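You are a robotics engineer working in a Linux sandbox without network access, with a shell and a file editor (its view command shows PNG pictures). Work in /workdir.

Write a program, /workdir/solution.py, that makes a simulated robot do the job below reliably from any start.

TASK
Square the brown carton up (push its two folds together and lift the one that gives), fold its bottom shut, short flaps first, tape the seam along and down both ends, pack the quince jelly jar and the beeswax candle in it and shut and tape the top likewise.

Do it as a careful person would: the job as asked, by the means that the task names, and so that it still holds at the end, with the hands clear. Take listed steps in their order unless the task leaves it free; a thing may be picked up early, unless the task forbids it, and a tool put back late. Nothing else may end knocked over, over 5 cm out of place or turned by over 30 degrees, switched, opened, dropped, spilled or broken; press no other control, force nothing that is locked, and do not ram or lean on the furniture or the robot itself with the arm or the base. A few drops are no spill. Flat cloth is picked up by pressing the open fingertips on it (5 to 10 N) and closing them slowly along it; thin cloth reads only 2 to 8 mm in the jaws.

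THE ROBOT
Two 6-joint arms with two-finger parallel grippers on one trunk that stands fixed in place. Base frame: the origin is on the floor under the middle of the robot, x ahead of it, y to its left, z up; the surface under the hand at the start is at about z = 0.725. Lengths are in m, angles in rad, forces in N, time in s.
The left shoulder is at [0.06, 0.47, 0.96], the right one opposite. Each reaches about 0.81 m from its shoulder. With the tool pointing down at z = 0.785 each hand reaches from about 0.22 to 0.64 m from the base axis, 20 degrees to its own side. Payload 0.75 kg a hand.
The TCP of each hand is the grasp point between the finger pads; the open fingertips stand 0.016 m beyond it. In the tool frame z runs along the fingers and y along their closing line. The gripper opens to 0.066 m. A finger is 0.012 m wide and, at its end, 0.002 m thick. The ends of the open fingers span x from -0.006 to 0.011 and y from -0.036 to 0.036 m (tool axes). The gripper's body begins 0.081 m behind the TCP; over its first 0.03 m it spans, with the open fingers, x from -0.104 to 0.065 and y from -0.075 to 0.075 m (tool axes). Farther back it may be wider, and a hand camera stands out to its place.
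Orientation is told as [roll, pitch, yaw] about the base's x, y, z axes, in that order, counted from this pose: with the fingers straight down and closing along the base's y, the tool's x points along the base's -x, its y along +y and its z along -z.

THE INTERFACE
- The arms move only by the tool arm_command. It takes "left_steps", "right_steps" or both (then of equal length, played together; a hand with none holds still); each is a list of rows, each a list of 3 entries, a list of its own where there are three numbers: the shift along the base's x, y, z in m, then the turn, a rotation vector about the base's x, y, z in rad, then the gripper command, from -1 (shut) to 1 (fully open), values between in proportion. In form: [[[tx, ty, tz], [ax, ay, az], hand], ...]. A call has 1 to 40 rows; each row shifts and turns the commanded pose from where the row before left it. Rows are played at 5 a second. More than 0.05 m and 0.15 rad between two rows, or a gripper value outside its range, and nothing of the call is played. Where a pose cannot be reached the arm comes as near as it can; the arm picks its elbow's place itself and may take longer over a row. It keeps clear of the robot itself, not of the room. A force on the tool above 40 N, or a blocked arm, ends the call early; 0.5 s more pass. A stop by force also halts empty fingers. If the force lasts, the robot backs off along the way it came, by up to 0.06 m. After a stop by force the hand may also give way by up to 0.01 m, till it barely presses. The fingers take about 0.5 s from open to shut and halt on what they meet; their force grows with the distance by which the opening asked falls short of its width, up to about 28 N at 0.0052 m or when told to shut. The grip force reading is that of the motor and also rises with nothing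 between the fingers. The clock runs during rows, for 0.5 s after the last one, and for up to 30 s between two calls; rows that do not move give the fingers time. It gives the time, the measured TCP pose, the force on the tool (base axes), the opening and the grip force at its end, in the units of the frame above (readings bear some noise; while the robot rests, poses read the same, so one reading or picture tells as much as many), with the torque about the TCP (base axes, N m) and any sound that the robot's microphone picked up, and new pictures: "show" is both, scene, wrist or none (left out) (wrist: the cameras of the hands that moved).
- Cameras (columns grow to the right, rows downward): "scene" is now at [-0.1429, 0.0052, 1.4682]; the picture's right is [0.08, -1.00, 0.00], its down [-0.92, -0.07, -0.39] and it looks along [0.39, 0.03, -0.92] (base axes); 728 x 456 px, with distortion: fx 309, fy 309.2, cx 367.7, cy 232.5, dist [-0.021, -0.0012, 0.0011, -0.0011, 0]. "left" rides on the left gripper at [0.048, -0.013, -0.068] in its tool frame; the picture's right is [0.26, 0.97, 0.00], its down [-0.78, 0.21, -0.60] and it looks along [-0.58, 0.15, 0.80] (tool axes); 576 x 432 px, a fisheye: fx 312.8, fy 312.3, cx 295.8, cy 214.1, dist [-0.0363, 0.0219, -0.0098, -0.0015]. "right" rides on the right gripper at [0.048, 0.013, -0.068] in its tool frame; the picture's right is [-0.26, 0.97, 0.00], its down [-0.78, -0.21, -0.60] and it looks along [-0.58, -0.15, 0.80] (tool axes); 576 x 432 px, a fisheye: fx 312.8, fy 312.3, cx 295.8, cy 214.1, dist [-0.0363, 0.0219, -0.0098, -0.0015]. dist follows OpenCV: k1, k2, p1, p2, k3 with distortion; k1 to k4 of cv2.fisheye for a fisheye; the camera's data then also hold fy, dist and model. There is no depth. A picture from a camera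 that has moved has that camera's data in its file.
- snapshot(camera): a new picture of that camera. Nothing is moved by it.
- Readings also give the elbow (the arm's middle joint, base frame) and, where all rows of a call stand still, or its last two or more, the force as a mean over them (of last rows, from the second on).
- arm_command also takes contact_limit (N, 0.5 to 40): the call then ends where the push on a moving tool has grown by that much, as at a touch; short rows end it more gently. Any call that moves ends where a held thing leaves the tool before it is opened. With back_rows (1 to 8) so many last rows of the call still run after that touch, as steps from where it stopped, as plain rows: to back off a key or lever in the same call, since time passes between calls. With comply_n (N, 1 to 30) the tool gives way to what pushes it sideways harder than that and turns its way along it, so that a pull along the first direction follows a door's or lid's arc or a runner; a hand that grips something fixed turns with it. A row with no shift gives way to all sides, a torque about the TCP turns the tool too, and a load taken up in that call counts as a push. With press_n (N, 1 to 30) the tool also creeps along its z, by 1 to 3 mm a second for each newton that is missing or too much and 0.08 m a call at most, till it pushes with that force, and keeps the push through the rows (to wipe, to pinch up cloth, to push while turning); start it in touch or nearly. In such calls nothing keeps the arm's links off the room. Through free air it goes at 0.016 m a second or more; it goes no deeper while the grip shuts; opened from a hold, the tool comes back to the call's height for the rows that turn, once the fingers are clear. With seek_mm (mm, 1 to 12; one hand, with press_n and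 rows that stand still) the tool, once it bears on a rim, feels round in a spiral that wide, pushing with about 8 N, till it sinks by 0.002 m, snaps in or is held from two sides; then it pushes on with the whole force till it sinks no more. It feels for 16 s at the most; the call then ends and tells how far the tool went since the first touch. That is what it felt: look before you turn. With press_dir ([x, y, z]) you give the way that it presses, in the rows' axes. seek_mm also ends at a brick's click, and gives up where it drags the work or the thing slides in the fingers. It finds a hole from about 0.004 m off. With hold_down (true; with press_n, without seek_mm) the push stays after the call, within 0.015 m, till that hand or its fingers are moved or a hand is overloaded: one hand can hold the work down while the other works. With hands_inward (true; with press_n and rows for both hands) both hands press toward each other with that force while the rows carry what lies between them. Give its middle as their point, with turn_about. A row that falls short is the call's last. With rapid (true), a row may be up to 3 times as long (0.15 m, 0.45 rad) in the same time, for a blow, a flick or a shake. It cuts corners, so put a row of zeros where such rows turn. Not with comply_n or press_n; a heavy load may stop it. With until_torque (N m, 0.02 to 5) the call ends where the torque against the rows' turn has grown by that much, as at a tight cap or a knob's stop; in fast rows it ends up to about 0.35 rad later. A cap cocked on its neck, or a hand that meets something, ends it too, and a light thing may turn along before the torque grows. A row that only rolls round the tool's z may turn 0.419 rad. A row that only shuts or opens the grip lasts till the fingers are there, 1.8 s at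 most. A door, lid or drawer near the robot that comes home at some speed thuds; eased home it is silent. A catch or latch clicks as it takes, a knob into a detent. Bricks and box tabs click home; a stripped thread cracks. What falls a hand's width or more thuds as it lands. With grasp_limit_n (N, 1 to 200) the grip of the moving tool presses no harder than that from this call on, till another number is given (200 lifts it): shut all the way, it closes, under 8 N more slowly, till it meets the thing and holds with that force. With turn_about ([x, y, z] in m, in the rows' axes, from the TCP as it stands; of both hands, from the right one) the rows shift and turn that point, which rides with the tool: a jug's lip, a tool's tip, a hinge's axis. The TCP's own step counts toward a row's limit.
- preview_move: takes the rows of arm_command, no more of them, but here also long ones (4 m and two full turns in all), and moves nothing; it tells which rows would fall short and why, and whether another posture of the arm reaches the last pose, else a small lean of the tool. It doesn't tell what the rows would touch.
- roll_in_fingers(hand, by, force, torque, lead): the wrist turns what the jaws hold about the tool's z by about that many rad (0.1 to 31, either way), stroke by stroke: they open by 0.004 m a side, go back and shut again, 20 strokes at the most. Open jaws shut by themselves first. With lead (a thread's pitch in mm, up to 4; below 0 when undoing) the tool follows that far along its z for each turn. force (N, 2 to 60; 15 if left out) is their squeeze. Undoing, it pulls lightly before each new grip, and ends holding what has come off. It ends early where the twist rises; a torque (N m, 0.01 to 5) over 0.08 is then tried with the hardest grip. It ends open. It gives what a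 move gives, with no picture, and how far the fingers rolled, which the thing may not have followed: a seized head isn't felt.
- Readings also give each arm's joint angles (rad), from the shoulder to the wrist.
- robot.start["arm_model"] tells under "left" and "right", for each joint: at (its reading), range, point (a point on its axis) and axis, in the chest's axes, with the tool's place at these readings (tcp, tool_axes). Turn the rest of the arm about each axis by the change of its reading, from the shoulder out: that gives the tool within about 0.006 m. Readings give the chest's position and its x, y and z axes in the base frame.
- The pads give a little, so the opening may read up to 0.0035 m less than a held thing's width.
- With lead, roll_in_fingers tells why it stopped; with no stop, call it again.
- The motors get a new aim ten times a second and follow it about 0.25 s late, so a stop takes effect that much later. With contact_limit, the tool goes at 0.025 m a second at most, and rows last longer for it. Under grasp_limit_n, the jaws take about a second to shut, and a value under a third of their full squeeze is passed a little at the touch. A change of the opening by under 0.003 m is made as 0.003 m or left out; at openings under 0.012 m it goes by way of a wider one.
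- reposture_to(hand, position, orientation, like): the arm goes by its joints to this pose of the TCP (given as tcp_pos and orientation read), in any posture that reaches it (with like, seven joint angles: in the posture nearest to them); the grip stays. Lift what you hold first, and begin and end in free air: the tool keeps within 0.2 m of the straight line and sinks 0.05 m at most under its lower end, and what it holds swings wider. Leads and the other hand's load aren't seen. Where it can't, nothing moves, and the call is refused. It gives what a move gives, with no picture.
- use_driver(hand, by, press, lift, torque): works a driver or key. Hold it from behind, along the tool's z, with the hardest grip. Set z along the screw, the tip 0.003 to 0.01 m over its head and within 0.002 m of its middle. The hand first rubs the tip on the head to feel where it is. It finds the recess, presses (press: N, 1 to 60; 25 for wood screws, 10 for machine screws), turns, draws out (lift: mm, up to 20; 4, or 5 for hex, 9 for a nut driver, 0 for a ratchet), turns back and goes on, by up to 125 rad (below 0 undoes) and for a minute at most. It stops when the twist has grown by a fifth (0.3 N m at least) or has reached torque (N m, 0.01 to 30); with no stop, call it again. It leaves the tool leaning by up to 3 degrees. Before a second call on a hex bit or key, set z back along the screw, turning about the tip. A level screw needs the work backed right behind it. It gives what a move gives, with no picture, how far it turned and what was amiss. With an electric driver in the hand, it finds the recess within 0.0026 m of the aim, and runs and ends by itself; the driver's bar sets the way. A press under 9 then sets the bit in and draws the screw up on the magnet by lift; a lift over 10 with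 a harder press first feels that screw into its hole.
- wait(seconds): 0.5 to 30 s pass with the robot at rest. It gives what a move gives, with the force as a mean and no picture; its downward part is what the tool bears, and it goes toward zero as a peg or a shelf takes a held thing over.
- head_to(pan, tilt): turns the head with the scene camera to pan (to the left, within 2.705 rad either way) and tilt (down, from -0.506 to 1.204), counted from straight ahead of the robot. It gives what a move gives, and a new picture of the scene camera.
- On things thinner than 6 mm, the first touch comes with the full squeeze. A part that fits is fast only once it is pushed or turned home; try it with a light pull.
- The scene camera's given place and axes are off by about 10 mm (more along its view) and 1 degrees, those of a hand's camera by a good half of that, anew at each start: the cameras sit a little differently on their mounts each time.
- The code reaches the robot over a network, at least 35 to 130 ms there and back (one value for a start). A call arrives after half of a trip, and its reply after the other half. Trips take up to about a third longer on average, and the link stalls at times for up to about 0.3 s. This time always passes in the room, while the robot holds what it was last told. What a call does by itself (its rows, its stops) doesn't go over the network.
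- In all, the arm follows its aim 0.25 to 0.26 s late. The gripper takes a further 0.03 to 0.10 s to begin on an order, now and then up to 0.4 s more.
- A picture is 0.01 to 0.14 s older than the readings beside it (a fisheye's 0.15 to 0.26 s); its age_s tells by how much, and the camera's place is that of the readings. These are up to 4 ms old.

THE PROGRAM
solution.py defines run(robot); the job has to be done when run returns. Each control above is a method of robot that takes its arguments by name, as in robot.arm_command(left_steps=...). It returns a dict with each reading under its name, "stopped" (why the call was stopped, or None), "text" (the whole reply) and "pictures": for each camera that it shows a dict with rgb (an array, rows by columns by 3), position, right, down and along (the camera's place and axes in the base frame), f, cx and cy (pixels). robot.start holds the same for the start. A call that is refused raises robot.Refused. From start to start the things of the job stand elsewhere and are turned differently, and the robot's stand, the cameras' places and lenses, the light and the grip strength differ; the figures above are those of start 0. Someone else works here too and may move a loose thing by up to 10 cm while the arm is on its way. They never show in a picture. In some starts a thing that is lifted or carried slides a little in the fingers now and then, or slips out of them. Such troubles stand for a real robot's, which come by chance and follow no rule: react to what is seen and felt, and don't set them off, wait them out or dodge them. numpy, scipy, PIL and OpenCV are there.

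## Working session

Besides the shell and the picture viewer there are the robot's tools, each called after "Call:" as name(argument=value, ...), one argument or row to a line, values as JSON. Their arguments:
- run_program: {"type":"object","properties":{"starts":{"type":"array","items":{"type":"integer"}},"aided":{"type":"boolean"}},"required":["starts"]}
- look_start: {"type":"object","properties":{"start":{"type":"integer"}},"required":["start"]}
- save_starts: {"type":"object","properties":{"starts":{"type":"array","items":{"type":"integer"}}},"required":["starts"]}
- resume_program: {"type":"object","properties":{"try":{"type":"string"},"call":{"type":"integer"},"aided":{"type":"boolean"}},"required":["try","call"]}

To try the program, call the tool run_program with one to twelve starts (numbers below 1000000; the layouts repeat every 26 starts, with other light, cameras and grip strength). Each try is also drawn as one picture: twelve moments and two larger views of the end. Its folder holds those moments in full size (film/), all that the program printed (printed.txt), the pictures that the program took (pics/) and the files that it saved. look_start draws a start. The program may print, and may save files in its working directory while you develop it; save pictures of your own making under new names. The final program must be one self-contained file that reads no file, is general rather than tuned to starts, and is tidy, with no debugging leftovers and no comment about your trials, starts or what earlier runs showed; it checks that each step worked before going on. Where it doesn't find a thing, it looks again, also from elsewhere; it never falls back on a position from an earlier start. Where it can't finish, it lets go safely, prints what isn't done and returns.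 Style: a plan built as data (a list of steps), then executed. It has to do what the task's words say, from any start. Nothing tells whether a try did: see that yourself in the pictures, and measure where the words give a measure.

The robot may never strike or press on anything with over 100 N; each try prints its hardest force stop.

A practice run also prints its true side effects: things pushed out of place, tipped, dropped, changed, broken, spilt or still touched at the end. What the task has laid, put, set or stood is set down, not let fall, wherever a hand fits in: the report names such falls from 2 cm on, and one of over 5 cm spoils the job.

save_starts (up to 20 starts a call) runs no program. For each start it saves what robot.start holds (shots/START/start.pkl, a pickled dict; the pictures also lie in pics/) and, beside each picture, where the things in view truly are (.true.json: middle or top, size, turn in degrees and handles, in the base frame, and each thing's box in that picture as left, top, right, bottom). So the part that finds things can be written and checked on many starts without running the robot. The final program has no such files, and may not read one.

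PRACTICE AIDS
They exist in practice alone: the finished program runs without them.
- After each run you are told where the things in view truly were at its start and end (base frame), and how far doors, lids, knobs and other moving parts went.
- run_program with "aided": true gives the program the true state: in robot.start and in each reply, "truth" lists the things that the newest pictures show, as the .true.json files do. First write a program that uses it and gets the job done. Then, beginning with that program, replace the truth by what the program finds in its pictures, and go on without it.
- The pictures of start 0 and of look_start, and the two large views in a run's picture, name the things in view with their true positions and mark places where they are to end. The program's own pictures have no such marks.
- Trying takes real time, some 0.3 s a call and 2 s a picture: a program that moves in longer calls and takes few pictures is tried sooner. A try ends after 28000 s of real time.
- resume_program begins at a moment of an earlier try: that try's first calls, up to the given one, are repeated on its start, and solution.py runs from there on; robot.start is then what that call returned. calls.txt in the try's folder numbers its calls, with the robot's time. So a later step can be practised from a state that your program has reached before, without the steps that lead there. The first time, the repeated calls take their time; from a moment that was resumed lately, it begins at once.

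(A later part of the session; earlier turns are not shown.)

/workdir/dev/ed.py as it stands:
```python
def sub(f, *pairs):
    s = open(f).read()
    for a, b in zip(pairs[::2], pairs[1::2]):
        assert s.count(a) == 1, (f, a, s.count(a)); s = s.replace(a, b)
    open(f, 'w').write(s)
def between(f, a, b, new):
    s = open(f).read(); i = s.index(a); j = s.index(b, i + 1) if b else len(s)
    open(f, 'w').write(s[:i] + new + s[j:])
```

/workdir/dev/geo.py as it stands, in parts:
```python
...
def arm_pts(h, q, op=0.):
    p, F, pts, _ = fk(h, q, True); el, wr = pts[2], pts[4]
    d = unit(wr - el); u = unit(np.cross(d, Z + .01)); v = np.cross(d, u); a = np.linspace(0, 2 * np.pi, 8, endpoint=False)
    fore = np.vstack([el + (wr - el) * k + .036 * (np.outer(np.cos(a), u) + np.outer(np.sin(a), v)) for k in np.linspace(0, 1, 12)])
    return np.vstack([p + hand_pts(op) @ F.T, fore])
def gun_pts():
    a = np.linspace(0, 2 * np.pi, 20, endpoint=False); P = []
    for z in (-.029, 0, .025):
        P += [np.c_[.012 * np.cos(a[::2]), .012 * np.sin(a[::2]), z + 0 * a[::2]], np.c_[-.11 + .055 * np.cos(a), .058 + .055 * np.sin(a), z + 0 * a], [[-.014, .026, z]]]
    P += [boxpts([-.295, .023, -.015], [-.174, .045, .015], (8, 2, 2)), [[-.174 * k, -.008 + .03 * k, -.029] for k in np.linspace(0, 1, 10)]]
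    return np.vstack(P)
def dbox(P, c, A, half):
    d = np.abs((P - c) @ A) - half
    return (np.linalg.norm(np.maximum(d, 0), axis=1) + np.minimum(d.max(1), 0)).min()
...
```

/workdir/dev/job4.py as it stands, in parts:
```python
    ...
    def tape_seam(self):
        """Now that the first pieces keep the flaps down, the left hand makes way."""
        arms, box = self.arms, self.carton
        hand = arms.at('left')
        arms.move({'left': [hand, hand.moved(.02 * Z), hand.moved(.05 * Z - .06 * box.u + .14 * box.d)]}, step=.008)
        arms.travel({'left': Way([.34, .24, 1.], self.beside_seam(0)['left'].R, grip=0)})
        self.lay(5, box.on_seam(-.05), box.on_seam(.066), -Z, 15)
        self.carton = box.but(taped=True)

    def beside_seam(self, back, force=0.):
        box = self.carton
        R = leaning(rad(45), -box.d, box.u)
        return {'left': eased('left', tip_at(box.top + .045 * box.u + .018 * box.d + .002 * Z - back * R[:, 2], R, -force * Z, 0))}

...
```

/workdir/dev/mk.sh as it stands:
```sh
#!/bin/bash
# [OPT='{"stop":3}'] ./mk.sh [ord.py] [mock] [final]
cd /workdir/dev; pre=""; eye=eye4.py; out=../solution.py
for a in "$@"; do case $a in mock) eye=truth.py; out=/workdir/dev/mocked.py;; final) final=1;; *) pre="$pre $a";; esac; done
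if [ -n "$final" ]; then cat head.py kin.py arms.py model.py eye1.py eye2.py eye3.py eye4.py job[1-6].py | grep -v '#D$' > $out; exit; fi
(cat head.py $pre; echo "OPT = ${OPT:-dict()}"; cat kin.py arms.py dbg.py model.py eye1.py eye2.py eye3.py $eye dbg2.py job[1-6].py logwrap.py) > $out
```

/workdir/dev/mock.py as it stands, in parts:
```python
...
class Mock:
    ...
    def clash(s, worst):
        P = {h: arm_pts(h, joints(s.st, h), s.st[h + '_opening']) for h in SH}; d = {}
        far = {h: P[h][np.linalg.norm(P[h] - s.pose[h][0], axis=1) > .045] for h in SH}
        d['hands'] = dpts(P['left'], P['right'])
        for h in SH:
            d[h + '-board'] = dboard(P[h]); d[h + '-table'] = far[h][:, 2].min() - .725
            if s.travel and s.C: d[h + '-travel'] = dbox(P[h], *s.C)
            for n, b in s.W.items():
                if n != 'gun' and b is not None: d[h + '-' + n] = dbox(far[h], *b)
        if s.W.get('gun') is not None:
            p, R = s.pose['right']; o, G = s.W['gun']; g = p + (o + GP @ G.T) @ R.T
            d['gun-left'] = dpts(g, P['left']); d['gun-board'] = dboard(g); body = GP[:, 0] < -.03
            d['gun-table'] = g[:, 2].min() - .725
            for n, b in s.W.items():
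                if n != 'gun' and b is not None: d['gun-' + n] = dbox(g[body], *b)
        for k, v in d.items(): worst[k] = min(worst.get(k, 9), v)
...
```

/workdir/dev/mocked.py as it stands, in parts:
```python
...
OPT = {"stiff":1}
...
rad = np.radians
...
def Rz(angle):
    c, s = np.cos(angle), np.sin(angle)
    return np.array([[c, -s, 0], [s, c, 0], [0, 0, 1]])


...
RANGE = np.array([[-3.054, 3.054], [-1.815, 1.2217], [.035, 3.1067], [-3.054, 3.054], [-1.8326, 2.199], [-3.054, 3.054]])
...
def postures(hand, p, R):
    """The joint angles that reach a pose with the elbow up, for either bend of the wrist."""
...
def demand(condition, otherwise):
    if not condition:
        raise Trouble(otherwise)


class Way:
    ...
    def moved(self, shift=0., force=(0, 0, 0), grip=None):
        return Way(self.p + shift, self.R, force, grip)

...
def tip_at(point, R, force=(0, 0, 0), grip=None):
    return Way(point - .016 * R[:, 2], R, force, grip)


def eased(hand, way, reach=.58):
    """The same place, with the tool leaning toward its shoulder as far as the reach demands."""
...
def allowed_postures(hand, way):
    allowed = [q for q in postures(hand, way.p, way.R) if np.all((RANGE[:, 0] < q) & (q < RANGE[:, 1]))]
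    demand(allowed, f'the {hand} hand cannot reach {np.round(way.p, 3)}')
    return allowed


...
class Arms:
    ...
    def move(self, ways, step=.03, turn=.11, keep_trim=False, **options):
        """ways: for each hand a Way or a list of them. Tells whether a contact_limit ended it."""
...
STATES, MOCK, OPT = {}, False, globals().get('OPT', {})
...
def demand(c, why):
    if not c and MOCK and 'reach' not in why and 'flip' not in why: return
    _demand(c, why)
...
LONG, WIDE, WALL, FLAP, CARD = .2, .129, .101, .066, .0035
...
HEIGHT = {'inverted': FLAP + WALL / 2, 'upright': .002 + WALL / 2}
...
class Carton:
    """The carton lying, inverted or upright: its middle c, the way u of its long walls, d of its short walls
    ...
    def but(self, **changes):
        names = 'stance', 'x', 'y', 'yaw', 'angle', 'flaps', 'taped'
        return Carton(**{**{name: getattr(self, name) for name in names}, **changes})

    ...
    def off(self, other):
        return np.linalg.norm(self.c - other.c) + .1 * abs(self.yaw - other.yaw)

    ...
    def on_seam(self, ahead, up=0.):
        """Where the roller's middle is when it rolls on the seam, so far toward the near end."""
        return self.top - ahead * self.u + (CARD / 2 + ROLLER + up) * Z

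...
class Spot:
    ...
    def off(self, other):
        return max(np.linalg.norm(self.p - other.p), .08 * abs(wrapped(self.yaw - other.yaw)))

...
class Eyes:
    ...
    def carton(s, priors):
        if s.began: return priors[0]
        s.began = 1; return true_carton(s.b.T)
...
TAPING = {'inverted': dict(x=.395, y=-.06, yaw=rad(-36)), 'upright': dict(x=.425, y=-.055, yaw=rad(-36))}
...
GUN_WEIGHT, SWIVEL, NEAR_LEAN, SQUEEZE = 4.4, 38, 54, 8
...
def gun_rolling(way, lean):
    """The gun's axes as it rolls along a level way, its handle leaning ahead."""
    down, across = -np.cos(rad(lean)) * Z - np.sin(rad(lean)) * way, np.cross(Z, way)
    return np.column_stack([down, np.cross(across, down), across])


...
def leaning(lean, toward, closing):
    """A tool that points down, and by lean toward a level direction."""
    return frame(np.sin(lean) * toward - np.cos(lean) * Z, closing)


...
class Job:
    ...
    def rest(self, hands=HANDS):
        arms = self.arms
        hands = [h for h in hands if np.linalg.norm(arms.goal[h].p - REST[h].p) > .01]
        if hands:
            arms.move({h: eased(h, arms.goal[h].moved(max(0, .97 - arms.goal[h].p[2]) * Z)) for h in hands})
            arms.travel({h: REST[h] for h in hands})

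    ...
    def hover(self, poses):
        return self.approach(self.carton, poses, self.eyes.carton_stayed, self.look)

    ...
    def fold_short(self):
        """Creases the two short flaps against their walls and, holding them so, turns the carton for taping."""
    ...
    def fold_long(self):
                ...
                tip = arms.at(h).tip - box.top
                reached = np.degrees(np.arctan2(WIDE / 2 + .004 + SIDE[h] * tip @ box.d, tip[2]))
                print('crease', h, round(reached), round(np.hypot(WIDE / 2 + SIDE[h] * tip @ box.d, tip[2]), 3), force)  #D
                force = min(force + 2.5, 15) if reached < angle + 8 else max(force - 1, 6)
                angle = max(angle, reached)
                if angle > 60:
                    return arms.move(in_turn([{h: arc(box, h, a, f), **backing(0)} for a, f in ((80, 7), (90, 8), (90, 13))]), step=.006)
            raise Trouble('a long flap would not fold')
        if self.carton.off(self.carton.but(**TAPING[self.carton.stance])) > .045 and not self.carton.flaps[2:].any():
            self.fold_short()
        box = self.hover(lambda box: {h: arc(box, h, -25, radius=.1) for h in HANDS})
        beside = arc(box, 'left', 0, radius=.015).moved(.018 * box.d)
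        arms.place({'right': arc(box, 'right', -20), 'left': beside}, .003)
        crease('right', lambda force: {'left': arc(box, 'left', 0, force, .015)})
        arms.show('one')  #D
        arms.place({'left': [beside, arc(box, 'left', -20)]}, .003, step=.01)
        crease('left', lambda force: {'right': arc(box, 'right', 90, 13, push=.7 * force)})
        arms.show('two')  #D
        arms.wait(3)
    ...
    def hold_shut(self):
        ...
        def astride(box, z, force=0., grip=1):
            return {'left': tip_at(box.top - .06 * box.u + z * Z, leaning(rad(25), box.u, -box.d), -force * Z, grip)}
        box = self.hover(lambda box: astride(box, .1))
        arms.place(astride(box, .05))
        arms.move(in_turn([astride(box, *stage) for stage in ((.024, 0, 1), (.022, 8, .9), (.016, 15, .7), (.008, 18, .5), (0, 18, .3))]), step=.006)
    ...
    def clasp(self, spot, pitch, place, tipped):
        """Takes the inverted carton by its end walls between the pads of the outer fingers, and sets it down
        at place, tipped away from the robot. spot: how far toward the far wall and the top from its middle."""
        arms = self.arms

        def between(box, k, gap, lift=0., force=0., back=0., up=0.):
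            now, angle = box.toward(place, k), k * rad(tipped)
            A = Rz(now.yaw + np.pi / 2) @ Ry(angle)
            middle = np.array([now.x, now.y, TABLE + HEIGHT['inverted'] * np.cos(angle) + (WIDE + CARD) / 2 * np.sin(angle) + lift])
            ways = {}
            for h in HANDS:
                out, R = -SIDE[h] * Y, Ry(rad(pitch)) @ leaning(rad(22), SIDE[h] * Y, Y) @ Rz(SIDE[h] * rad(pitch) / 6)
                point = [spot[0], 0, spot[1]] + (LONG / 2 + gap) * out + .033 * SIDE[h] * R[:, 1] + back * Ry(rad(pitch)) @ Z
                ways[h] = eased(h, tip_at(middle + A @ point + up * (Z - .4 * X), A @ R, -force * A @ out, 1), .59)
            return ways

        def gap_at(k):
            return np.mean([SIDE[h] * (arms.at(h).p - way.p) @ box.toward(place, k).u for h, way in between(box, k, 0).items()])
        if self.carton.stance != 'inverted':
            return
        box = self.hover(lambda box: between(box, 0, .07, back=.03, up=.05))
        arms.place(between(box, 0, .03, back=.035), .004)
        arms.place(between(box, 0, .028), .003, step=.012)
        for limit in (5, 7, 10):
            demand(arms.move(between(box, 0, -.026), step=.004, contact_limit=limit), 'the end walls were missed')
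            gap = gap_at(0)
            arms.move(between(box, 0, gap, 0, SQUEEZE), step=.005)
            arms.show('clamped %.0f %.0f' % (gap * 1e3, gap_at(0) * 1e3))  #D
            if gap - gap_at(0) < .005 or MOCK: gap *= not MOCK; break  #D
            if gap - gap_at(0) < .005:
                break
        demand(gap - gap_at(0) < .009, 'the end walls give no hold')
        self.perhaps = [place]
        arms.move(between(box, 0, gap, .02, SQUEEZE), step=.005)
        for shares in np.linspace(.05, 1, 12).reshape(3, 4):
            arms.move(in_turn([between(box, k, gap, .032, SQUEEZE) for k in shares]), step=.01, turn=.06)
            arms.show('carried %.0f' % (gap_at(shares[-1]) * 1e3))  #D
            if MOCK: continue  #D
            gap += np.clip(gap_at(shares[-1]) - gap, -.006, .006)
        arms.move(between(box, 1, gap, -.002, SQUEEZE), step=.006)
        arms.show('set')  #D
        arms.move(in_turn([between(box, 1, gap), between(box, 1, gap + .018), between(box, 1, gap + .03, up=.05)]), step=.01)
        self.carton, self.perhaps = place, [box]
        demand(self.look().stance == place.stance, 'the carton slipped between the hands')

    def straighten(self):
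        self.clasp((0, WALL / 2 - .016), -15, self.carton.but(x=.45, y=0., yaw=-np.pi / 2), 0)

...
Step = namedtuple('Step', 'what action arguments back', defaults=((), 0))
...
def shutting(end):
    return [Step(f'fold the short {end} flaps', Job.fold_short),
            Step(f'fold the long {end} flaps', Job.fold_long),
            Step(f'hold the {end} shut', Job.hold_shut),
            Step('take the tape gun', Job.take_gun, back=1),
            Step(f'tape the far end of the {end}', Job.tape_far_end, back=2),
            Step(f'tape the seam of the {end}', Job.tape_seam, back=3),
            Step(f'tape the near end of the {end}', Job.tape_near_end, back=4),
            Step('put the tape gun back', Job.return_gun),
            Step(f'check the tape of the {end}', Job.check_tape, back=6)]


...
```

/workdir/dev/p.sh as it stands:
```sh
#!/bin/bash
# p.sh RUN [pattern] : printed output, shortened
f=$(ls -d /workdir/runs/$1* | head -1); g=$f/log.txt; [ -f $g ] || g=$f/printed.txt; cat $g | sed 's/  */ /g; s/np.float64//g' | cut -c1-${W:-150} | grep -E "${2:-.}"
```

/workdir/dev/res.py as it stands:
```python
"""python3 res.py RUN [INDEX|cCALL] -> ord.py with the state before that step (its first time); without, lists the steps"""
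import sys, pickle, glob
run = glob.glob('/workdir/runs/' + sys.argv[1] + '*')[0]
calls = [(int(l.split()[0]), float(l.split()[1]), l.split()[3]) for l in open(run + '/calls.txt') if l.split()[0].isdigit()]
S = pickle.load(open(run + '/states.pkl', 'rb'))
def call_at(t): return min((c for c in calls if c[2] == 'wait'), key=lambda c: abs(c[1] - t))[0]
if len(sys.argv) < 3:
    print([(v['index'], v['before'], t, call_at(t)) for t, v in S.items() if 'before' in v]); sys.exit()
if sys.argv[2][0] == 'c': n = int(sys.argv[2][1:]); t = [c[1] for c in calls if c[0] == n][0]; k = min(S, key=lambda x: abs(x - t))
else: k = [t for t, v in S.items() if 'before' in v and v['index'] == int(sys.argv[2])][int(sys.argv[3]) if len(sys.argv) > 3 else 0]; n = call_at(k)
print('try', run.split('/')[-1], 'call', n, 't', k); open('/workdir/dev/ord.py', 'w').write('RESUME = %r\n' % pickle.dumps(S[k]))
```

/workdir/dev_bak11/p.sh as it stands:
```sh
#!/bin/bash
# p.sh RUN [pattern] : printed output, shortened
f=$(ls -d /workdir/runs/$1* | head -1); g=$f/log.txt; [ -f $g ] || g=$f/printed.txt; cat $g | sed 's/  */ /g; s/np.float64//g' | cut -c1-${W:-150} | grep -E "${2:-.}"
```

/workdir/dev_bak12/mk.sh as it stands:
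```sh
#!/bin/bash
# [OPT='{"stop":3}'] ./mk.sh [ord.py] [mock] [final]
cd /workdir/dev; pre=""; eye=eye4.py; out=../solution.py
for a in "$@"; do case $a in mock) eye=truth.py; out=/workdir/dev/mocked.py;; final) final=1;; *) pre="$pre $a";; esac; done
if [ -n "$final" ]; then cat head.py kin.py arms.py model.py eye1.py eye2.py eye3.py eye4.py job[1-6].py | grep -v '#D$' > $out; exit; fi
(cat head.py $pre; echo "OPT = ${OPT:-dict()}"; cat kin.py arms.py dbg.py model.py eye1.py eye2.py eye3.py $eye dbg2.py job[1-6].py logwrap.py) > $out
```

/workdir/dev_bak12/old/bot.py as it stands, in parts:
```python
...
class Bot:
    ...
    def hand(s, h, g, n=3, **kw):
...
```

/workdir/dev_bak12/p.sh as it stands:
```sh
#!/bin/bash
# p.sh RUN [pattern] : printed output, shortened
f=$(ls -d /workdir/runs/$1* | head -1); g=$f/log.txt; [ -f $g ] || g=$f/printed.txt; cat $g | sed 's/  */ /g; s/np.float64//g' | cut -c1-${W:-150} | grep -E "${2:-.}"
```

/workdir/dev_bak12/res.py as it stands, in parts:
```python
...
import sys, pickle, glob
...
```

```bash
cd /workdir/dev; python3 - <<'EOF'
from ed import *
sub('job4.py', "R = leaning(rad(45), -box.d, box.u)", "R = leaning(rad(48), -box.d, box.u)", "box.top + .045 * box.u + .018 * box.d", "box.top + .04 * box.u + .02 * box.d",
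"""        arms.move({'left': [hand, hand.moved(.02 * Z), hand.moved(.05 * Z - .06 * box.u + .14 * box.d)]}, step=.008)
""", """        arms.move({'left': [hand, hand.moved(.02 * Z), hand.moved(.055 * Z - .04 * box.u + .04 * box.d)]}, step=.008)
""")
sub('job3.py', """            return {'left': tip_at(box.top - .06 * box.u + z * Z, leaning(rad(25), box.u, -box.d), -force * Z, grip)}
        box = self.hover(lambda box: astride(box, .1))
""", """            return {'left': eased('left', tip_at(box.top - .06 * box.u + z * Z, leaning(rad(25), box.u, -box.d), -force * Z, grip))}
        before, box = self.carton, self.hover(lambda box: astride(box, .1))
        demand(box.off(before) < .02, 'the carton has been moved')
""", """        if self.carton.off(self.carton.but(**TAPING[self.carton.stance])) > .045 and not self.carton.flaps[2:].any():
            self.fold_short()
""", "")
sub('job5.py', "TABLE + HEIGHT['inverted'] * np.cos(angle)", "TABLE + HEIGHT[box.stance] * np.cos(angle)", "if self.carton.stance != 'inverted':", "if self.carton.stance == 'lying':",
 'Takes the inverted carton by', 'Takes the standing carton by',
 "arms.move(between(box, 0, gap, .02, SQUEEZE), step=.005)", "arms.move(between(box, 0, gap, .6 * height, SQUEEZE), step=.005)",
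 "between(box, k, gap, .032, SQUEEZE)", "between(box, k, gap, height, SQUEEZE)",
 "        self.perhaps = [place]\n", "        self.perhaps, height = [place], .032 if box.stance == 'inverted' else .008\n",
 "    def straighten(self):\n", '''    def align(self):
        """Sets the carton back in its place for taping, if it has been moved from there."""
        for tolerance in (.03, .04):
            place = self.carton.but(**TAPING[self.carton.stance])
            if self.carton.off(place) > tolerance:
                self.clasp((0, WALL / 2 - .016), 0, place, 0)

    def straighten(self):
''')
sub('job6.py', """            Step(f'fold the long {end} flaps', Job.fold_long),
            Step(f'hold the {end} shut', Job.hold_shut),
            Step('take the tape gun', Job.take_gun, back=1),
            Step(f'tape the far end of the {end}', Job.tape_far_end, back=2),
            Step(f'tape the seam of the {end}', Job.tape_seam, back=3),
            Step(f'tape the near end of the {end}', Job.tape_near_end, back=4),
""", """            Step('keep the carton in reach', Job.align),
            Step(f'fold the long {end} flaps', Job.fold_long, back=1),
            Step('keep the carton in reach', Job.align),
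            Step(f'hold the {end} shut', Job.hold_shut, back=1),
            Step('take the tape gun', Job.take_gun, back=2),
            Step(f'tape the far end of the {end}', Job.tape_far_end, back=3),
            Step(f'tape the seam of the {end}', Job.tape_seam, back=4),
            Step(f'tape the near end of the {end}', Job.tape_near_end, back=5),
""", "Job.check_tape, back=6", "Job.check_tape, back=7")
EOF
cat > sweep.py <<'EOF'
"""python3 sweep.py START STOP stance flaps RANGE YAWRANGE: mock over carton offsets"""
import sys, io, runpy, itertools, contextlib, re, os
import numpy as np
os.environ['NEAR'] = '.012'
from mock import Mock
a, b, stance, flaps, r, ry = sys.argv[1:7]; r, ry = float(r), float(ry)
src = open('mocked.py').read()
for dx, dy, dyaw in [(0, 0, 0)] + [(r * np.cos(t), r * np.sin(t), y) for t in np.arange(6) * np.pi / 3 for y in (-ry, ry)]:
    pre = f"T = TAPING['{stance}']; job.carton = Carton('{stance}', T['x'] + {dx}, T['y'] + {dy}, T['yaw'] + rad({dyaw}), rad({87 if stance == 'inverted' else 93}), {flaps}); job.eyes.began = 1; job.rest()"
    G = {}; exec(compile(re.sub(r'(?m)^OPT = .*$', 'OPT = ' + repr(dict(start=int(a), stop=int(b), pre=pre, stiff=len(sys.argv) > 7)), src, 1), 'mocked.py', 'exec'), G)
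    out = io.StringIO(); Mock.W = {}
    with contextlib.redirect_stdout(out): G['run'](Mock('../shots/7'))
    worst = {}; bad = []
    for l in out.getvalue().split('\n'):
        if '## near' in l:
            for k, v in eval(l[l.index('{'):]).items():
                if not k.endswith(('-box', 'gun-table')) and v < worst.get(k, (9,))[0] and 'swivel' not in l: worst[k] = v, l.split()[2].split(':')[0]
        elif l.startswith(('Setback', '!!!')): bad.append(l[:110])
    print('%4.0f %4.0f %3.0f' % (dx * 1e3, dy * 1e3, dyaw), ' '.join('%s %.0f %s' % (k, v * 1e3, w) for k, (v, w) in worst.items()), *bad[:1], *bad[1:][-1:])
EOF
./mk.sh mock; (python3 sweep.py 7 12 inverted CREASED .022 8 > /tmp/a.txt & python3 sweep.py 7 12 upright CREASED .022 8 > /tmp/b.txt; wait); cat /tmp/a.txt /tmp/b.txt
```

```text
   0    0   0 
  22    0  -8 gun-left 4 tape_near_end
  22    0   8 
  11   19  -8 gun-left 10 tape_near_end
  11   19   8 
 -11   19  -8 
 -11   19   8 
 -22    0  -8 
 -22    0   8 
 -11  -19  -8 gun-left 4 tape_near_end
 -11  -19   8 
  11  -19  -8 gun-left 4 tape_near_end
  11  -19   8 
   0    0   0 left-board -3 tape_seam gun-left 11 roll
  22    0  -8 gun-left 1 press
  22    0   8 left-board 8 tape_seam
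  11   19  -8 gun-left 1 roll
  11   19   8 left-board -2 tape_seam
 -11   19  -8 left-board 3 tape_seam gun-left 9 tape_near_end
 -11   19   8 left-board -17 tape_seam
 -22    0  -8 left-board -4 tape_seam gun-left 9 tape_near_end
 -22    0   8 left-board -26 tape_seam
 -11  -19  -8 left-board 2 tape_seam gun-left 3 tape_near_end
 -11  -19   8 left-board -16 tape_seam
  11  -19  -8 gun-left 2 press
  11  -19   8 left-board -2 tape_seam/workdir/dev/sweep.py:10: DeprecationWarning: 'count' is passed as positional argument
  G = {}; exec(compile(re.sub(r'(?m)^OPT = .*$', 'OPT = ' + repr(dict(start=int(a), stop=int(b), pre=pre, stiff=len(sys.argv) > 7)), src, 1), 'mocked.py', 'exec'), G)
/workdir/dev/sweep.py:10: DeprecationWarning: 'count' is passed as positional argument
  G = {}; exec(compile(re.sub(r'(?m)^OPT = .*$', 'OPT = ' + repr(dict(start=int(a), stop=int(b), pre=pre, stiff=len(sys.argv) > 7)), src, 1), 'mocked.py', 'exec'), G)
```

```bash
cd /workdir/dev; sed -i 's/src, 1), /src, count=1), /' sweep.py; sed -i 's/.055 \* Z - .04 \* box.u + .04 \* box.d/.055 * Z - .015 * box.u + .05 * box.d/' job4.py; cat > t40.py <<'EOF'
import runpy, geo, numpy as np
from scipy.spatial import cKDTree
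globals().update(runpy.run_path('mocked.py'))
GP = geo.gun_pts()
for stance, ang in (('inverted', 87), ('upright', 93)):
  for dx, dy, dyaw in ((0, 0, 0), (.01, .01, -8)):
    T = TAPING[stance]; box = Carton(stance, T['x'] + dx, T['y'] + dy, T['yaw'] + rad(dyaw), rad(ang)); o = []
    R = leaning(rad(48), -box.d, box.u); w = eased('left', tip_at(box.top + .04 * box.u + .02 * box.d + .002 * Z, R))
    P = geo.arm_pts('left', allowed_postures('left', w)[0], .033)
    for l in (30, 38, 46, 54):
        G = box.on_seam(.056, .014) + GP @ gun_rolling(np.cross(Z, box.d), l).T; dd, ii = cKDTree(P).query(G); k = dd.argmin()
        o.append('%d: %.0f %s arm %d/%d' % (l, dd[k] * 1e3, GP[k], ii[k], len(P)))
    print(stance[:3], dx, dy, dyaw, *o, sep=' | ')
EOF
python3 t40.py
```

```text
inv | 0 | 0 | 0 | 30: 7 [-0.093  0.11  -0.029] arm 163/387 | 38: 10 [-0.093  0.11  -0.029] arm 148/387 | 46: 11 [-0.078  0.102 -0.029] arm 151/387 | 54: 25 [-0.066  0.09  -0.029] arm 151/387
inv | 0.01 | 0.01 | -8 | 30: 8 [-0.093  0.11  -0.029] arm 178/387 | 38: 4 [-0.078  0.102 -0.029] arm 166/387 | 46: 8 [-0.093  0.11  -0.029] arm 147/387 | 54: 11 [-0.078  0.102 -0.029] arm 150/387
upr | 0 | 0 | 0 | 30: 12 [-0.11   0.113 -0.029] arm 162/387 | 38: 6 [-0.078  0.102 -0.029] arm 166/387 | 46: 5 [-0.093  0.11  -0.029] arm 147/387 | 54: 19 [-0.066  0.09  -0.029] arm 151/387
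upr | 0.01 | 0.01 | -8 | 30: 6 [-0.11   0.113 -0.029] arm 177/387 | 38: 6 [-0.066  0.09  -0.029] arm 169/387 | 46: 7 [-0.058  0.075 -0.029] arm 154/387 | 54: 2 [-0.078  0.102 -0.029] arm 150/387
```

```bash
cd /workdir/dev; cat > t40.py <<'EOF'
import runpy, geo, numpy as np
from scipy.spatial import cKDTree
globals().update(runpy.run_path('mocked.py'))
GP = geo.gun_pts()
for stance, ang in (('inverted', 87), ('upright', 93)):
  for dx, dy, dyaw in ((0, 0, 0), (.01, .01, -8)):
    T = TAPING[stance]; box = Carton(stance, T['x'] + dx, T['y'] + dy, T['yaw'] + rad(dyaw), rad(ang))
    print(stance, dyaw, 'astride', np.degrees(allowed_postures('left', eased('left', tip_at(box.top - .06 * box.u, leaning(rad(25), box.u, -box.d))))[0]).round())
    for lean, roll in ((48, 0), (48, 30), (48, -30), (48, -60), (48, -90), (48, -120), (48, 180), (48, 120), (48, 90)):
        R = leaning(rad(lean), -box.d, box.u) @ Rz(rad(roll)); w = eased('left', tip_at(box.top + .03 * box.u + .018 * box.d + .002 * Z, R))
        q = postures('left', w.p, w.R)[0]; P = geo.arm_pts('left', q, 0); far = P[np.linalg.norm(P - w.p, axis=1) > .045]
        G = box.on_seam(.056, .014) + GP @ gun_rolling(np.cross(Z, box.d), 54).T; dd, ii = cKDTree(P).query(G); k = dd.argmin()
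        print('  ', lean, roll, '%.0f %s arm %d' % (dd[k] * 1e3, GP[k], ii[k]), np.degrees(q).round(), 'box %.0f' % (1e3 * geo.dbox(far, box.top - .085 * Z, np.column_stack([box.u, box.d, Z]), np.array([.1035, .068, .085]))), 'low %.3f' % far[:, 2].min())
EOF
python3 t40.py
```

```text
inverted 0 astride [  64.   31.   78.  -15.   50. -147.]
   48 0 21 [-0.078  0.102 -0.029] arm 151 [ 41.  54.  47.  52.  68. -96.] box 18 low 0.895
   48 30 5 [-0.078  0.102 -0.029] arm 178 [  41.   54.   47.   52.   68. -126.] box 11 low 0.897
   48 -30 29 [-0.058  0.075 -0.029] arm 81 [ 41.  54.  47.  52.  68. -66.] box 17 low 0.893
   48 -60 29 [-0.055  0.058 -0.029] arm 85 [ 41.  54.  47.  52.  68. -36.] box 13 low 0.897
   48 -90 30 [-0.014  0.026 -0.029] arm 137 [41. 54. 47. 52. 68. -6.] box 11 low 0.893
   48 -120 31 [-0.014  0.026 -0.029] arm 141 [41. 54. 47. 52. 68. 24.] box 13 low 0.890
   48 180 38 [-0.014  0.026 -0.029] arm 133 [41. 54. 47. 52. 68. 84.] box 18 low 0.868
   48 120 28 [-0.055  0.058 -0.029] arm 129 [ 41.  54.  47.  52.  68. 144.] box 13 low 0.881
   48 90 31 [-0.097  0.009 -0.029] arm 208 [ 41.  54.  47.  52.  68. 174.] box 11 low 0.892
inverted -8 astride [  60.   29.   82.  -10.   46. -161.]
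   48 0 9 [-0.093  0.11  -0.029] arm 147 [  40.   54.   46.   53.   68. -102.] box 15 low 0.893
   48 30 6 [-0.066  0.09  -0.029] arm 181 [  40.   54.   46.   53.   68. -132.] box 9 low 0.898
   48 -30 21 [-0.055  0.058 -0.029] arm 81 [ 40.  54.  46.  53.  68. -72.] box 18 low 0.893
   48 -60 22 [-0.055  0.058 -0.029] arm 85 [ 40.  54.  46.  53.  68. -42.] box 12 low 0.895
   48 -90 21 [-0.014  0.026 -0.029] arm 137 [ 40.  54.  46.  53.  68. -12.] box 10 low 0.892
   48 -120 20 [-0.014  0.026 -0.029] arm 141 [40. 54. 46. 53. 68. 18.] box 12 low 0.890
   48 180 28 [-0.014  0.026 -0.029] arm 71 [40. 54. 46. 53. 68. 78.] box 15 low 0.865
   48 120 20 [-0.058  0.041 -0.029] arm 129 [ 40.  54.  46.  53.  68. 138.] box 12 low 0.874
   48 90 12 [-0.093  0.006 -0.029] arm 208 [ 40.  54.  46.  53.  68. 168.] box 10 low 0.890
upright 0 astride [  61.   38.   79.  -16.   41. -143.]
   48 0 16 [-0.066  0.09  -0.029] arm 151 [  40.   61.   46.   54.   61. -102.] box 17 low 0.832
   48 30 7 [-0.066  0.09  -0.029] arm 181 [  40.   61.   46.   54.   61. -132.] box 11 low 0.835
   48 -30 26 [-0.058  0.075 -0.029] arm 80 [ 40.  61.  46.  54.  61. -72.] box 17 low 0.830
   48 -60 25 [-0.055  0.058 -0.029] arm 85 [ 40.  61.  46.  54.  61. -42.] box 12 low 0.834
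   48 -90 23 [-0.014  0.026 -0.029] arm 137 [ 40.  61.  46.  54.  61. -12.] box 11 low 0.830
   48 -120 24 [-0.014  0.026 -0.029] arm 141 [40. 61. 46. 54. 61. 18.] box 12 low 0.828
   48 180 32 [-0.014  0.026 -0.029] arm 133 [40. 61. 46. 54. 61. 78.] box 17 low 0.805
   48 120 25 [-0.055  0.058 -0.029] arm 129 [ 40.  61.  46.  54.  61. 138.] box 12 low 0.816
   48 90 27 [-0.093  0.006 -0.029] arm 208 [ 40.  61.  46.  54.  61. 168.] box 11 low 0.829
upright -8 astride [  57.   36.   82.   -9.   37. -158.]
   48 0 3 [-0.078  0.102  0.   ] arm 148 [  39.   61.   46.   54.   61. -108.] box 15 low 0.831
   48 30 7 [-0.078  0.102  0.   ] arm 193 [  39.   61.   46.   54.   61. -138.] box 10 low 0.834
   48 -30 14 [-0.058  0.075 -0.029] arm 80 [ 39.  61.  46.  54.  61. -78.] box 18 low 0.831
   48 -60 20 [-0.055  0.058 -0.029] arm 84 [ 39.  61.  46.  54.  61. -48.] box 12 low 0.831
   48 -90 16 [-0.014  0.026 -0.029] arm 137 [ 39.  61.  46.  54.  61. -18.] box 10 low 0.829
   48 -120 13 [-0.014  0.026 -0.029] arm 141 [39. 61. 46. 54. 61. 12.] box 12 low 0.829
   48 180 21 [-0.014  0.026 -0.029] arm 71 [39. 61. 46. 54. 61. 72.] box 15 low 0.803
   48 120 19 [-0.058  0.041 -0.029] arm 129 [ 39.  61.  46.  54.  61. 132.] box 12 low 0.810
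   48 90 12 [-0.093  0.006 -0.029] arm 208 [ 39.  61.  46.  54.  61. 162.] box 10 low 0.827
```

```bash
cd /workdir/dev; python3 - <<'EOF'
from ed import *
sub('job4.py', "R = leaning(rad(48), -box.d, box.u)", "R = leaning(rad(47), -box.d, box.u) @ Rz(rad(-50))", "box.top + .04 * box.u + .02 * box.d + .002 * Z - back * R[:, 2], R, -force * Z, 0)", "box.top + .04 * box.u + .016 * box.d + .004 * Z - back * R[:, 2], R, -force * Z, -1)",
  "self.beside_seam(0)['left'].R, grip=0)", "self.beside_seam(0)['left'].R, grip=-1)")
EOF
./mk.sh mock; (python3 sweep.py 6 7 inverted CREASED .07 20 stiff > /tmp/a.txt & python3 sweep.py 7 12 upright CREASED .022 8 stiff > /tmp/b.txt; wait); cat /tmp/a.txt /tmp/b.txt;  python3 sweep.py 6 7 upright CREASED .07 20 stiff
```

```text
   0    0   0 
  70    0 -20 
  70    0  20 
  35   61 -20 
  35   61  20 
 -35   61 -20 
 -35   61  20 
 -70    0 -20 
 -70    0  20 
 -35  -61 -20 
 -35  -61  20 
  35  -61 -20 
  35  -61  20 
   0    0   0 
  22    0  -8 gun-left 6 tape_near_end
  22    0   8 
  11   19  -8 gun-left 10 roll
  11   19   8 
 -11   19  -8 
 -11   19   8 
 -22    0  -8 
 -22    0   8 
 -11  -19  -8 gun-left 11 tape_near_end
 -11  -19   8 
  11  -19  -8 gun-left 7 roll
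  11  -19   8 
   0    0   0 
  70    0 -20 
  70    0  20 
  35   61 -20 
  35   61  20 
 -35   61 -20 
 -35   61  20 
 -70    0 -20 
 -70    0  20 left-board 2 clasp
 -35  -61 -20 
 -35  -61  20 
  35  -61 -20 
  35  -61  20 
```

```bash
cd /workdir/dev; python3 res.py 087_start4 7; OPT='{"start":9,"stop":14,"setbacks":1}' ./mk.sh ord.py
```

```text
try 087_start4 call 172 t 328.9
```

Call:
resume_program(
  try="087_start4",
  call=172,
  aided=true,
)

```text
start 4: the program ran to its end; ended at 511 s after 133 calls; force stops 0; side effects: none; picture: runs/088_start4/film.png
truly, at the start (base frame, m): brown carton middle [0.389, 0.033, 0.727], turned -124.0 degrees; quince jelly jar middle [0.434, 0.303, 0.763], turned -93.0 degrees; brown carton inside top [0.352, 0.058, 0.793], turned -124.0 degrees; beeswax candle middle [0.344, 0.308, 0.76], turned -3.0 degrees; brown carton back wall middle [0.315, -0.074, 0.735], turned to 178.0 degrees (shut 90.0, open 0.0); brown carton left wall middle [0.409, 0.062, 0.733], turned to 2.0 degrees (shut 90.0, open 0.0); brown carton back bottom flap middle [0.246, -0.027, 0.735], turned to 0.0 degrees (shut 90.0, open 0.0); brown carton back top flap middle [0.384, -0.122, 0.735], turned to 0.0 degrees (shut 90.0, open 0.0); brown carton front bottom flap middle [0.32, 0.08, 0.727], turned to 0.0 degrees (shut 90.0, open 0.0); brown carton front top flap middle [0.458, -0.015, 0.727], turned to 0.0 degrees (shut 90.0, open 0.0); brown carton left bottom flap middle [0.343, 0.107, 0.733], turned to 0.0 degrees (shut 90.0, open 0.0); brown carton left top flap middle [0.474, 0.017, 0.733], turned to 0.0 degrees (shut 90.0, open 0.0); gift tray middle [0.389, 0.306, 0.732], turned -93.0 degrees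; green tape gun middle [0.381, -0.32, 0.754], turned 25.0 degrees; carton leaflet middle [0.741, -0.002, 0.858], turned -86.0 degrees
truly, at the end (base frame, m): brown carton middle [0.344, -0.105, 0.841], turned -37.0 degrees; quince jelly jar middle [0.434, 0.303, 0.763], turned -93.0 degrees; brown carton inside top [0.384, -0.052, 0.886], turned -37.0 degrees; beeswax candle middle [0.344, 0.308, 0.76], turned -3.0 degrees; green tape gun middle [0.387, -0.326, 0.754], turned 0.0 degrees; gift tray middle [0.389, 0.306, 0.732], turned -93.0 degrees; brown carton front bottom flap middle [0.364, -0.079, 0.892], turned to 90.6 degrees (shut 90.0, open 0.0); brown carton right bottom flap middle [0.444, -0.095, 0.878], turned to 108.8 degrees (shut 90.0, open 0.0); brown carton right wall middle [0.469, -0.115, 0.841], turned to 86.9 degrees (shut 90.0, open 0.0); brown carton front top flap middle [0.345, -0.105, 0.758], turned to 1.5 degrees (shut 90.0, open 0.0); brown carton right top flap middle [0.468, -0.115, 0.762], turned to 0.3 degrees (shut 90.0, open 0.0); brown carton back bottom flap middle [0.41, -0.029, 0.892], turned to 90.9 degrees (shut 90.0, open 0.0); brown carton left bottom flap middle [0.33, -0.013, 0.878], turned to 107.3 degrees (shut 90.0, open 0.0); brown carton left wall middle [0.305, 0.007, 0.841], turned to 86.9 degrees (shut 90.0, open 0.0)
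truly, parts that move: brown carton back wall turns from 90 (shut) to 0 (open) degrees: 178 at the start, 57.1 to 178 on the way, 93.1 at the end; brown carton left wall turns from 90 (shut) to 0 (open) degrees: 2 at the start, 2 to 122.9 on the way, 86.9 at the end; brown carton back bottom flap turns from 90 (shut) to 0 (open) degrees: 0 at the start, -1.5 to 91 on the way, 90.9 at the end; brown carton back top flap turns from 90 (shut) to 0 (open) degrees: 0 at the start, -2.7 to 2.7 on the way, -0.3 at the end; brown carton front bottom flap turns from 90 (shut) to 0 (open) degrees: 0 at the start, -1.5 to 91 on the way, 90.6 at the end; brown carton front top flap turns from 90 (shut) to 0 (open) degrees: 0 at the start, -0.2 to 4.8 on the way, 1.5 at the end; brown carton left bottom flap turns from 90 (shut) to 0 (open) degrees: 0 at the start, -0.4 to 172 on the way, 107.3 at the end; brown carton left top flap turns from 90 (shut) to 0 (open) degrees: 0 at the start, -0.1 to 0 on the way, 0 at the end
```

```bash
cd /workdir/dev; W=110 ./p.sh 088 'STEP|press|harder|rolled|held q|Setback|tape \[' | sed 's/\. / /g'; python3 tt.py 088 335 360 | cut -c1-125; python3 tt.py 088 425 480 | cut -c1-125
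```

```text
==== STEP 9 tape_far_end t 329.9
 held q 2.67 change [ 3 7 -0.] [2 0 2.] err [3 8 1.][-1 1 2.]
 held q 2.83 change [ 6 9 -3.] [-0 1 2.] err [10 18 -5.][2 1 5.]
press -118 2 -43 F 2.8 -3 op 0.0225 r
press -113 2 -43 F 2.9 -4 op 0.0225 r
press -112 2 -42 F 2.8 -4 op 0.0225 r
press -111 2 -42 F 2.8 -4 op 0.0225 r
 held q 3.19 change [-3 6 3.] [ 1 -1 1.] err [1 4 1.][ 0 -0 0.]
press -116 4 -43 F 4.0 -3 op 0.0228 rr
press -115 2 -37 F 3.3 -6 op 0.0228 rr
press -115 2 -29 F 3.5 -5 op 0.0228 rr
press -115 2 -19 F 3.4 -6 op 0.0228 rr
harder 4.3
press -115 2 -20 F 3.7 -2 op 0.0228 rr
harder 5
press -114 1 -21 F 4.2 -3 op 0.0231 rrr
press -113 1 -11 F 4.7 -6 op 0.0231 rrr
press -112 3 -5 F 4.7 -6 op 0.0231 rrr
rolled -112 3 -5 F 4.7 -6 op 0.0231 rrr
 held q 2.87 change [-2 -9 -3.] [ 2 1 -3.] err [1 1 3.][-1 -0 -0.]
press -94 -0 14 F 0.6 5 op 0.0219 rrrr
 held q 2.76 change [-1 -7 3.] [-0 -1 -2.] err [ 0 -0 1.][ 2 -0 -1.]
press -91 1 14 F -0.0 4 op 0.0219 rrrr
rolled -43 4 13 F 1.3 4 op 0.0219 rrrrrrr
==== STEP 10 tape_seam t 374.4
 held q 2.55 change [ 1 -2 -1.] [ 2 -0 -1.] err [2 4 0.][ 1 -0 0.]
press -50 1 13 F 0.5 2 op 0.0219 rrrrrrrr
 held q 2.44 change [ 1 -2 2.] [-1 -1 -1.] err [3 2 1.][-1 0 -1.]
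rolled 65 1 10 F 1.4 0 op 0.0216 rrrrrrrrrrrrrrr
==== STEP 11 tape_near_end t 412.3
 held q 2.55 change [-1 -3 1.] [ 2 -1 -1.] err [3 2 1.][ 2 -0 -0.]
press 57 2 11 F 4.1 1 op 0.0219 rrrrrrrrrrrrrrr
press 57 1 10 F 4.1 1 op 0.0216 rrrrrrrrrrrrrrr
 held q 2.56 change [-0 3 -3.] [0 1 1.] err [ 3 2 -2.][ 2 0 -0.]
harder 9
harder 11
harder 13
rolled 100 3 -2 F 6.6 1 op 0.0225 rrrrrrrrrrrrrrrrr
 held q 2.74 change [ 1 -2 1.] [ 0 -0 -1.] err [3 2 2.][ 1 -0 -0.]
press 104 0 -5 F -2.0 -4 op 0.0222 rrrrrrrrrrrrrrrrr
press 101 -1 -3 F -1.5 -4 op 0.0228 rrrrrrrrrrrrrrrrr
press 100 -1 -6 F -2.9 -4 op 0.0228 rrrrrrrrrrrrrrrrr
 held q 2.74 change [ -2 -19 -2.] [ 1 0 -5.] err [4 3 1.][ 0 -0 0.]
press 110 -1 -2 F -3.0 -4 op 0.0231 rrrrrrrrrrrrrrrrr
press 109 -2 -10 F -4.2 -3 op 0.0231 rrrrrrrrrrrrrrrrrr
press 109 -1 -18 F -3.0 -3 op 0.0231 rrrrrrrrrrrrrrrrrr
press 109 -2 -23 F -3.3 -3 op 0.0231 rrrrrrrrrrrrrrrrrr
press 109 -1 -35 F -3.5 -4 op 0.0231 rrrrrrrrrrrrrrrrrr
press 109 0 -41 F -3.4 -3 op 0.0231 rrrrrrrrrrrrrrrrrrr
rolled 109 0 -41 F -3.4 -3 op 0.0231 rrrrrrrrrrrrrrrrrrr
==== STEP 12 return_gun t 475.9
 held q 2.94 change [ 5 10 7.] [ 2 -2 3.] err [ 8 17 -2.][1 0 3.]
==== STEP 13 check_tape t 508.5
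 tape [0.58 0.58 0.58 0.58 0.58 0.58 0.58 0.57 0.58 0.58 0.57 0.57 0.57 0.57] [0.41 0.42 0.42 0.42 0.42 0.42 0
==== STEP 14 straighten t 511.0
337.5 al -114 sd  4 z -25 lean-13 roll -2 tw -0 jaw -7 pry  1 sw 45 Fu  0.1 Fz  0.4 op 21.9 L 14 box 386 -56 -37  
340.4 al -113 sd  4 z -36 lean -9 roll -2 tw -2 jaw -5 pry -3 sw 46 Fu  3.2 Fz -6.1 op 22.5 L 15 box 386 -56 -37 rip 
344.3 al -114 sd  8 z -41 lean -7 roll -1 tw -4 jaw -2 pry -6 sw 46 Fu  4.4 Fz -9.2 op 22.8 L 14 box 386 -56 -37 rip 
345.2 al -116 sd  9 z -36 lean -6 roll -0 tw -2 jaw -4 pry -6 sw 46 Fu  3.2 Fz -8.6 op 22.8 L 15 box 386 -56 -37  
346.5 al -114 sd  7 z -27 lean -7 roll -1 tw -2 jaw -4 pry -6 sw 46 Fu  3.7 Fz -8.7 op 22.8 L 14 box 386 -56 -37  
347.7 al -114 sd  7 z -18 lean -7 roll -1 tw -2 jaw -5 pry -6 sw 46 Fu  3.3 Fz -8.9 op 22.8 L 15 box 386 -56 -37  
349.3 al -115 sd  7 z -19 lean -7 roll -0 tw  0 jaw -7 pry -6 sw 46 Fu  5.0 Fz -9.9 op 23.1 L 15 box 386 -56 -37 rip 
350.5 al -116 sd  9 z -11 lean -6 roll -0 tw -2 jaw -4 pry -7 sw 46 Fu  4.7 Fz-12.6 op 23.1 L 16 box 386 -56 -37  
351.6 al -114 sd  7 z  -4 lean -6 roll -1 tw -2 jaw -4 pry -6 sw 46 Fu  5.0 Fz-12.5 op 23.1 L 15 box 386 -56 -37  
353.4 al -127 sd 10 z   1 lean -8 roll  0 tw -2 jaw -5 pry -5 sw 46 Fu -0.2 Fz -0.7 op 22.5 L 13 box 386 -56 -37  
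354.4 al -125 sd 13 z  23 lean -9 roll  0 tw -3 jaw -4 pry -5 sw 46 Fu -0.3 Fz  0.0 op 22.5 L 14 box 386 -56 -37  
356.6 al  -84 sd 14 z  29 lean 10 roll  1 tw -3 jaw -3 pry -3 sw 47 Fu  0.1 Fz  2.5 op 22.2 L 14 box 386 -56 -37  
428.8 al   58 sd -4 z  13 lean 55 roll  1 tw -1 jaw -1 pry  1 sw 45 Fu  1.5 Fz  4.1 op 21.9 L 12 box 387 -54 -37  
431.1 al   61 sd -6 z  13 lean 55 roll  0 tw -2 jaw  0 pry  0 sw 45 Fu  3.2 Fz  3.6 op 21.6 L 13 box 387 -54 -37  
432.3 al   69 sd -7 z  13 lean 55 roll  0 tw -2 jaw  0 pry  0 sw 45 Fu  2.8 Fz  4.1 op 21.6 L 13 box 387 -54 -37  
433.3 al   69 sd -5 z  13 lean 55 roll  1 tw -2 jaw  0 pry -0 sw 46 Fu  3.9 Fz  4.9 op 21.9 L 12 box 387 -54 -37  
434.2 al   70 sd -6 z  12 lean 56 roll  0 tw -2 jaw  0 pry -2 sw 46 Fu  3.0 Fz  5.4 op 21.9 L 11 box 387 -54 -37  
435.4 al   68 sd -6 z  13 lean 58 roll  1 tw -2 jaw -0 pry -3 sw 46 Fu  3.2 Fz  5.7 op 22.2 L 12 box 387 -54 -37  
436.6 al   70 sd -7 z  13 lean 58 roll -0 tw -3 jaw  0 pry -4 sw 45 Fu  4.6 Fz  5.8 op 22.2 L 13 box 387 -54 -37  
437.8 al   78 sd -8 z  13 lean 58 roll -0 tw -3 jaw -0 pry -4 sw 45 Fu  4.6 Fz  6.0 op 22.2 L 12 box 387 -54 -37 rip 
439.0 al   87 sd -8 z  12 lean 58 roll -0 tw -3 jaw  0 pry -4 sw 45 Fu  4.3 Fz  5.9 op 22.2 L 12 box 387 -54 -37  
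439.9 al   90 sd -8 z  13 lean 58 roll -0 tw -3 jaw  0 pry -5 sw 45 Fu  4.7 Fz  6.0 op 22.5 L 13 box 387 -54 -37 rip 
442.3 al  101 sd -4 z  22 lean 54 roll  1 tw -2 jaw  1 pry  2 sw 45 Fu  0.1 Fz -0.1 op 21.6 L 13 box 387 -54 -37  
444.3 al  131 sd  2 z  23 lean 53 roll  4 tw  0 jaw  1 pry  2 sw 46 Fu  0.5 Fz  0.5 op 21.6 L 12 box 387 -54 -37  
446.5 al  133 sd  2 z  -1 lean 54 roll  3 tw  0 jaw  1 pry  2 sw 46 Fu -0.4 Fz  0.5 op 21.6 L 13 box 387 -54 -37  
447.9 al  117 sd -4 z -16 lean 51 roll -0 tw -4 jaw  2 pry  6 sw 45 Fu -3.3 Fz -1.4 op 22.2 L 12 box 387 -54 -37  
448.8 al  117 sd -3 z -18 lean 50 roll -0 tw -3 jaw  2 pry  7 sw 45 Fu -2.8 Fz -1.1 op 22.8 L 12 box 387 -54 -37  
450.0 al  117 sd -1 z -20 lean 49 roll  1 tw -3 jaw  2 pry  7 sw 45 Fu -4.8 Fz -2.3 op 22.8 L 11 box 387 -54 -37  
451.9 al  118 sd-11 z  -5 lean 51 roll -2 tw -8 jaw  6 pry  8 sw 43 Fu -1.9 Fz -2.8 op 23.1 L 12 box 387 -54 -37  
453.0 al  118 sd-11 z -13 lean 52 roll -2 tw -7 jaw  7 pry  8 sw 42 Fu -5.1 Fz -3.2 op 23.1 L 11 box 387 -54 -37 rip 
454.2 al  119 sd-12 z -21 lean 52 roll -2 tw -7 jaw  7 pry  8 sw 42 Fu -3.3 Fz -2.3 op 23.1 L 12 box 387 -54 -37  
455.4 al  119 sd-12 z -26 lean 52 roll -2 tw -7 jaw  7 pry  8 sw 42 Fu -3.9 Fz -2.4 op 23.1 L 12 box 387 -54 -37  
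456.6 al  118 sd-13 z -38 lean 52 roll -2 tw -7 jaw  7 pry  8 sw 42 Fu -4.8 Fz -2.7 op 23.1 L 12 box 387 -54 -37  
457.8 al  118 sd-13 z -44 lean 52 roll -2 tw -7 jaw  7 pry  8 sw 42 Fu -3.4 Fz -2.6 op 23.1 L 12 box 387 -54 -37 rip 
459.3 al  131 sd-14 z -41 lean 52 roll -2 tw -7 jaw  7 pry  8 sw 42 Fu  1.1 Fz -0.1 op 23.1 L 12 box 387 -54 -37  
463.9 al  178 sd-13 z  39 lean 22 roll -2 tw -7 jaw  6 pry  7 sw 43 Fu -0.2 Fz -0.5 op 22.8 L 13 box 387 -54 -37 snap 
466.5 al  153 sd-140 z  44 lean 10 roll -2 tw -6 jaw  5 pry  7 sw 43 Fu -0.2 Fz  2.4 op 22.5 L 11 box 387 -54 -37  
```

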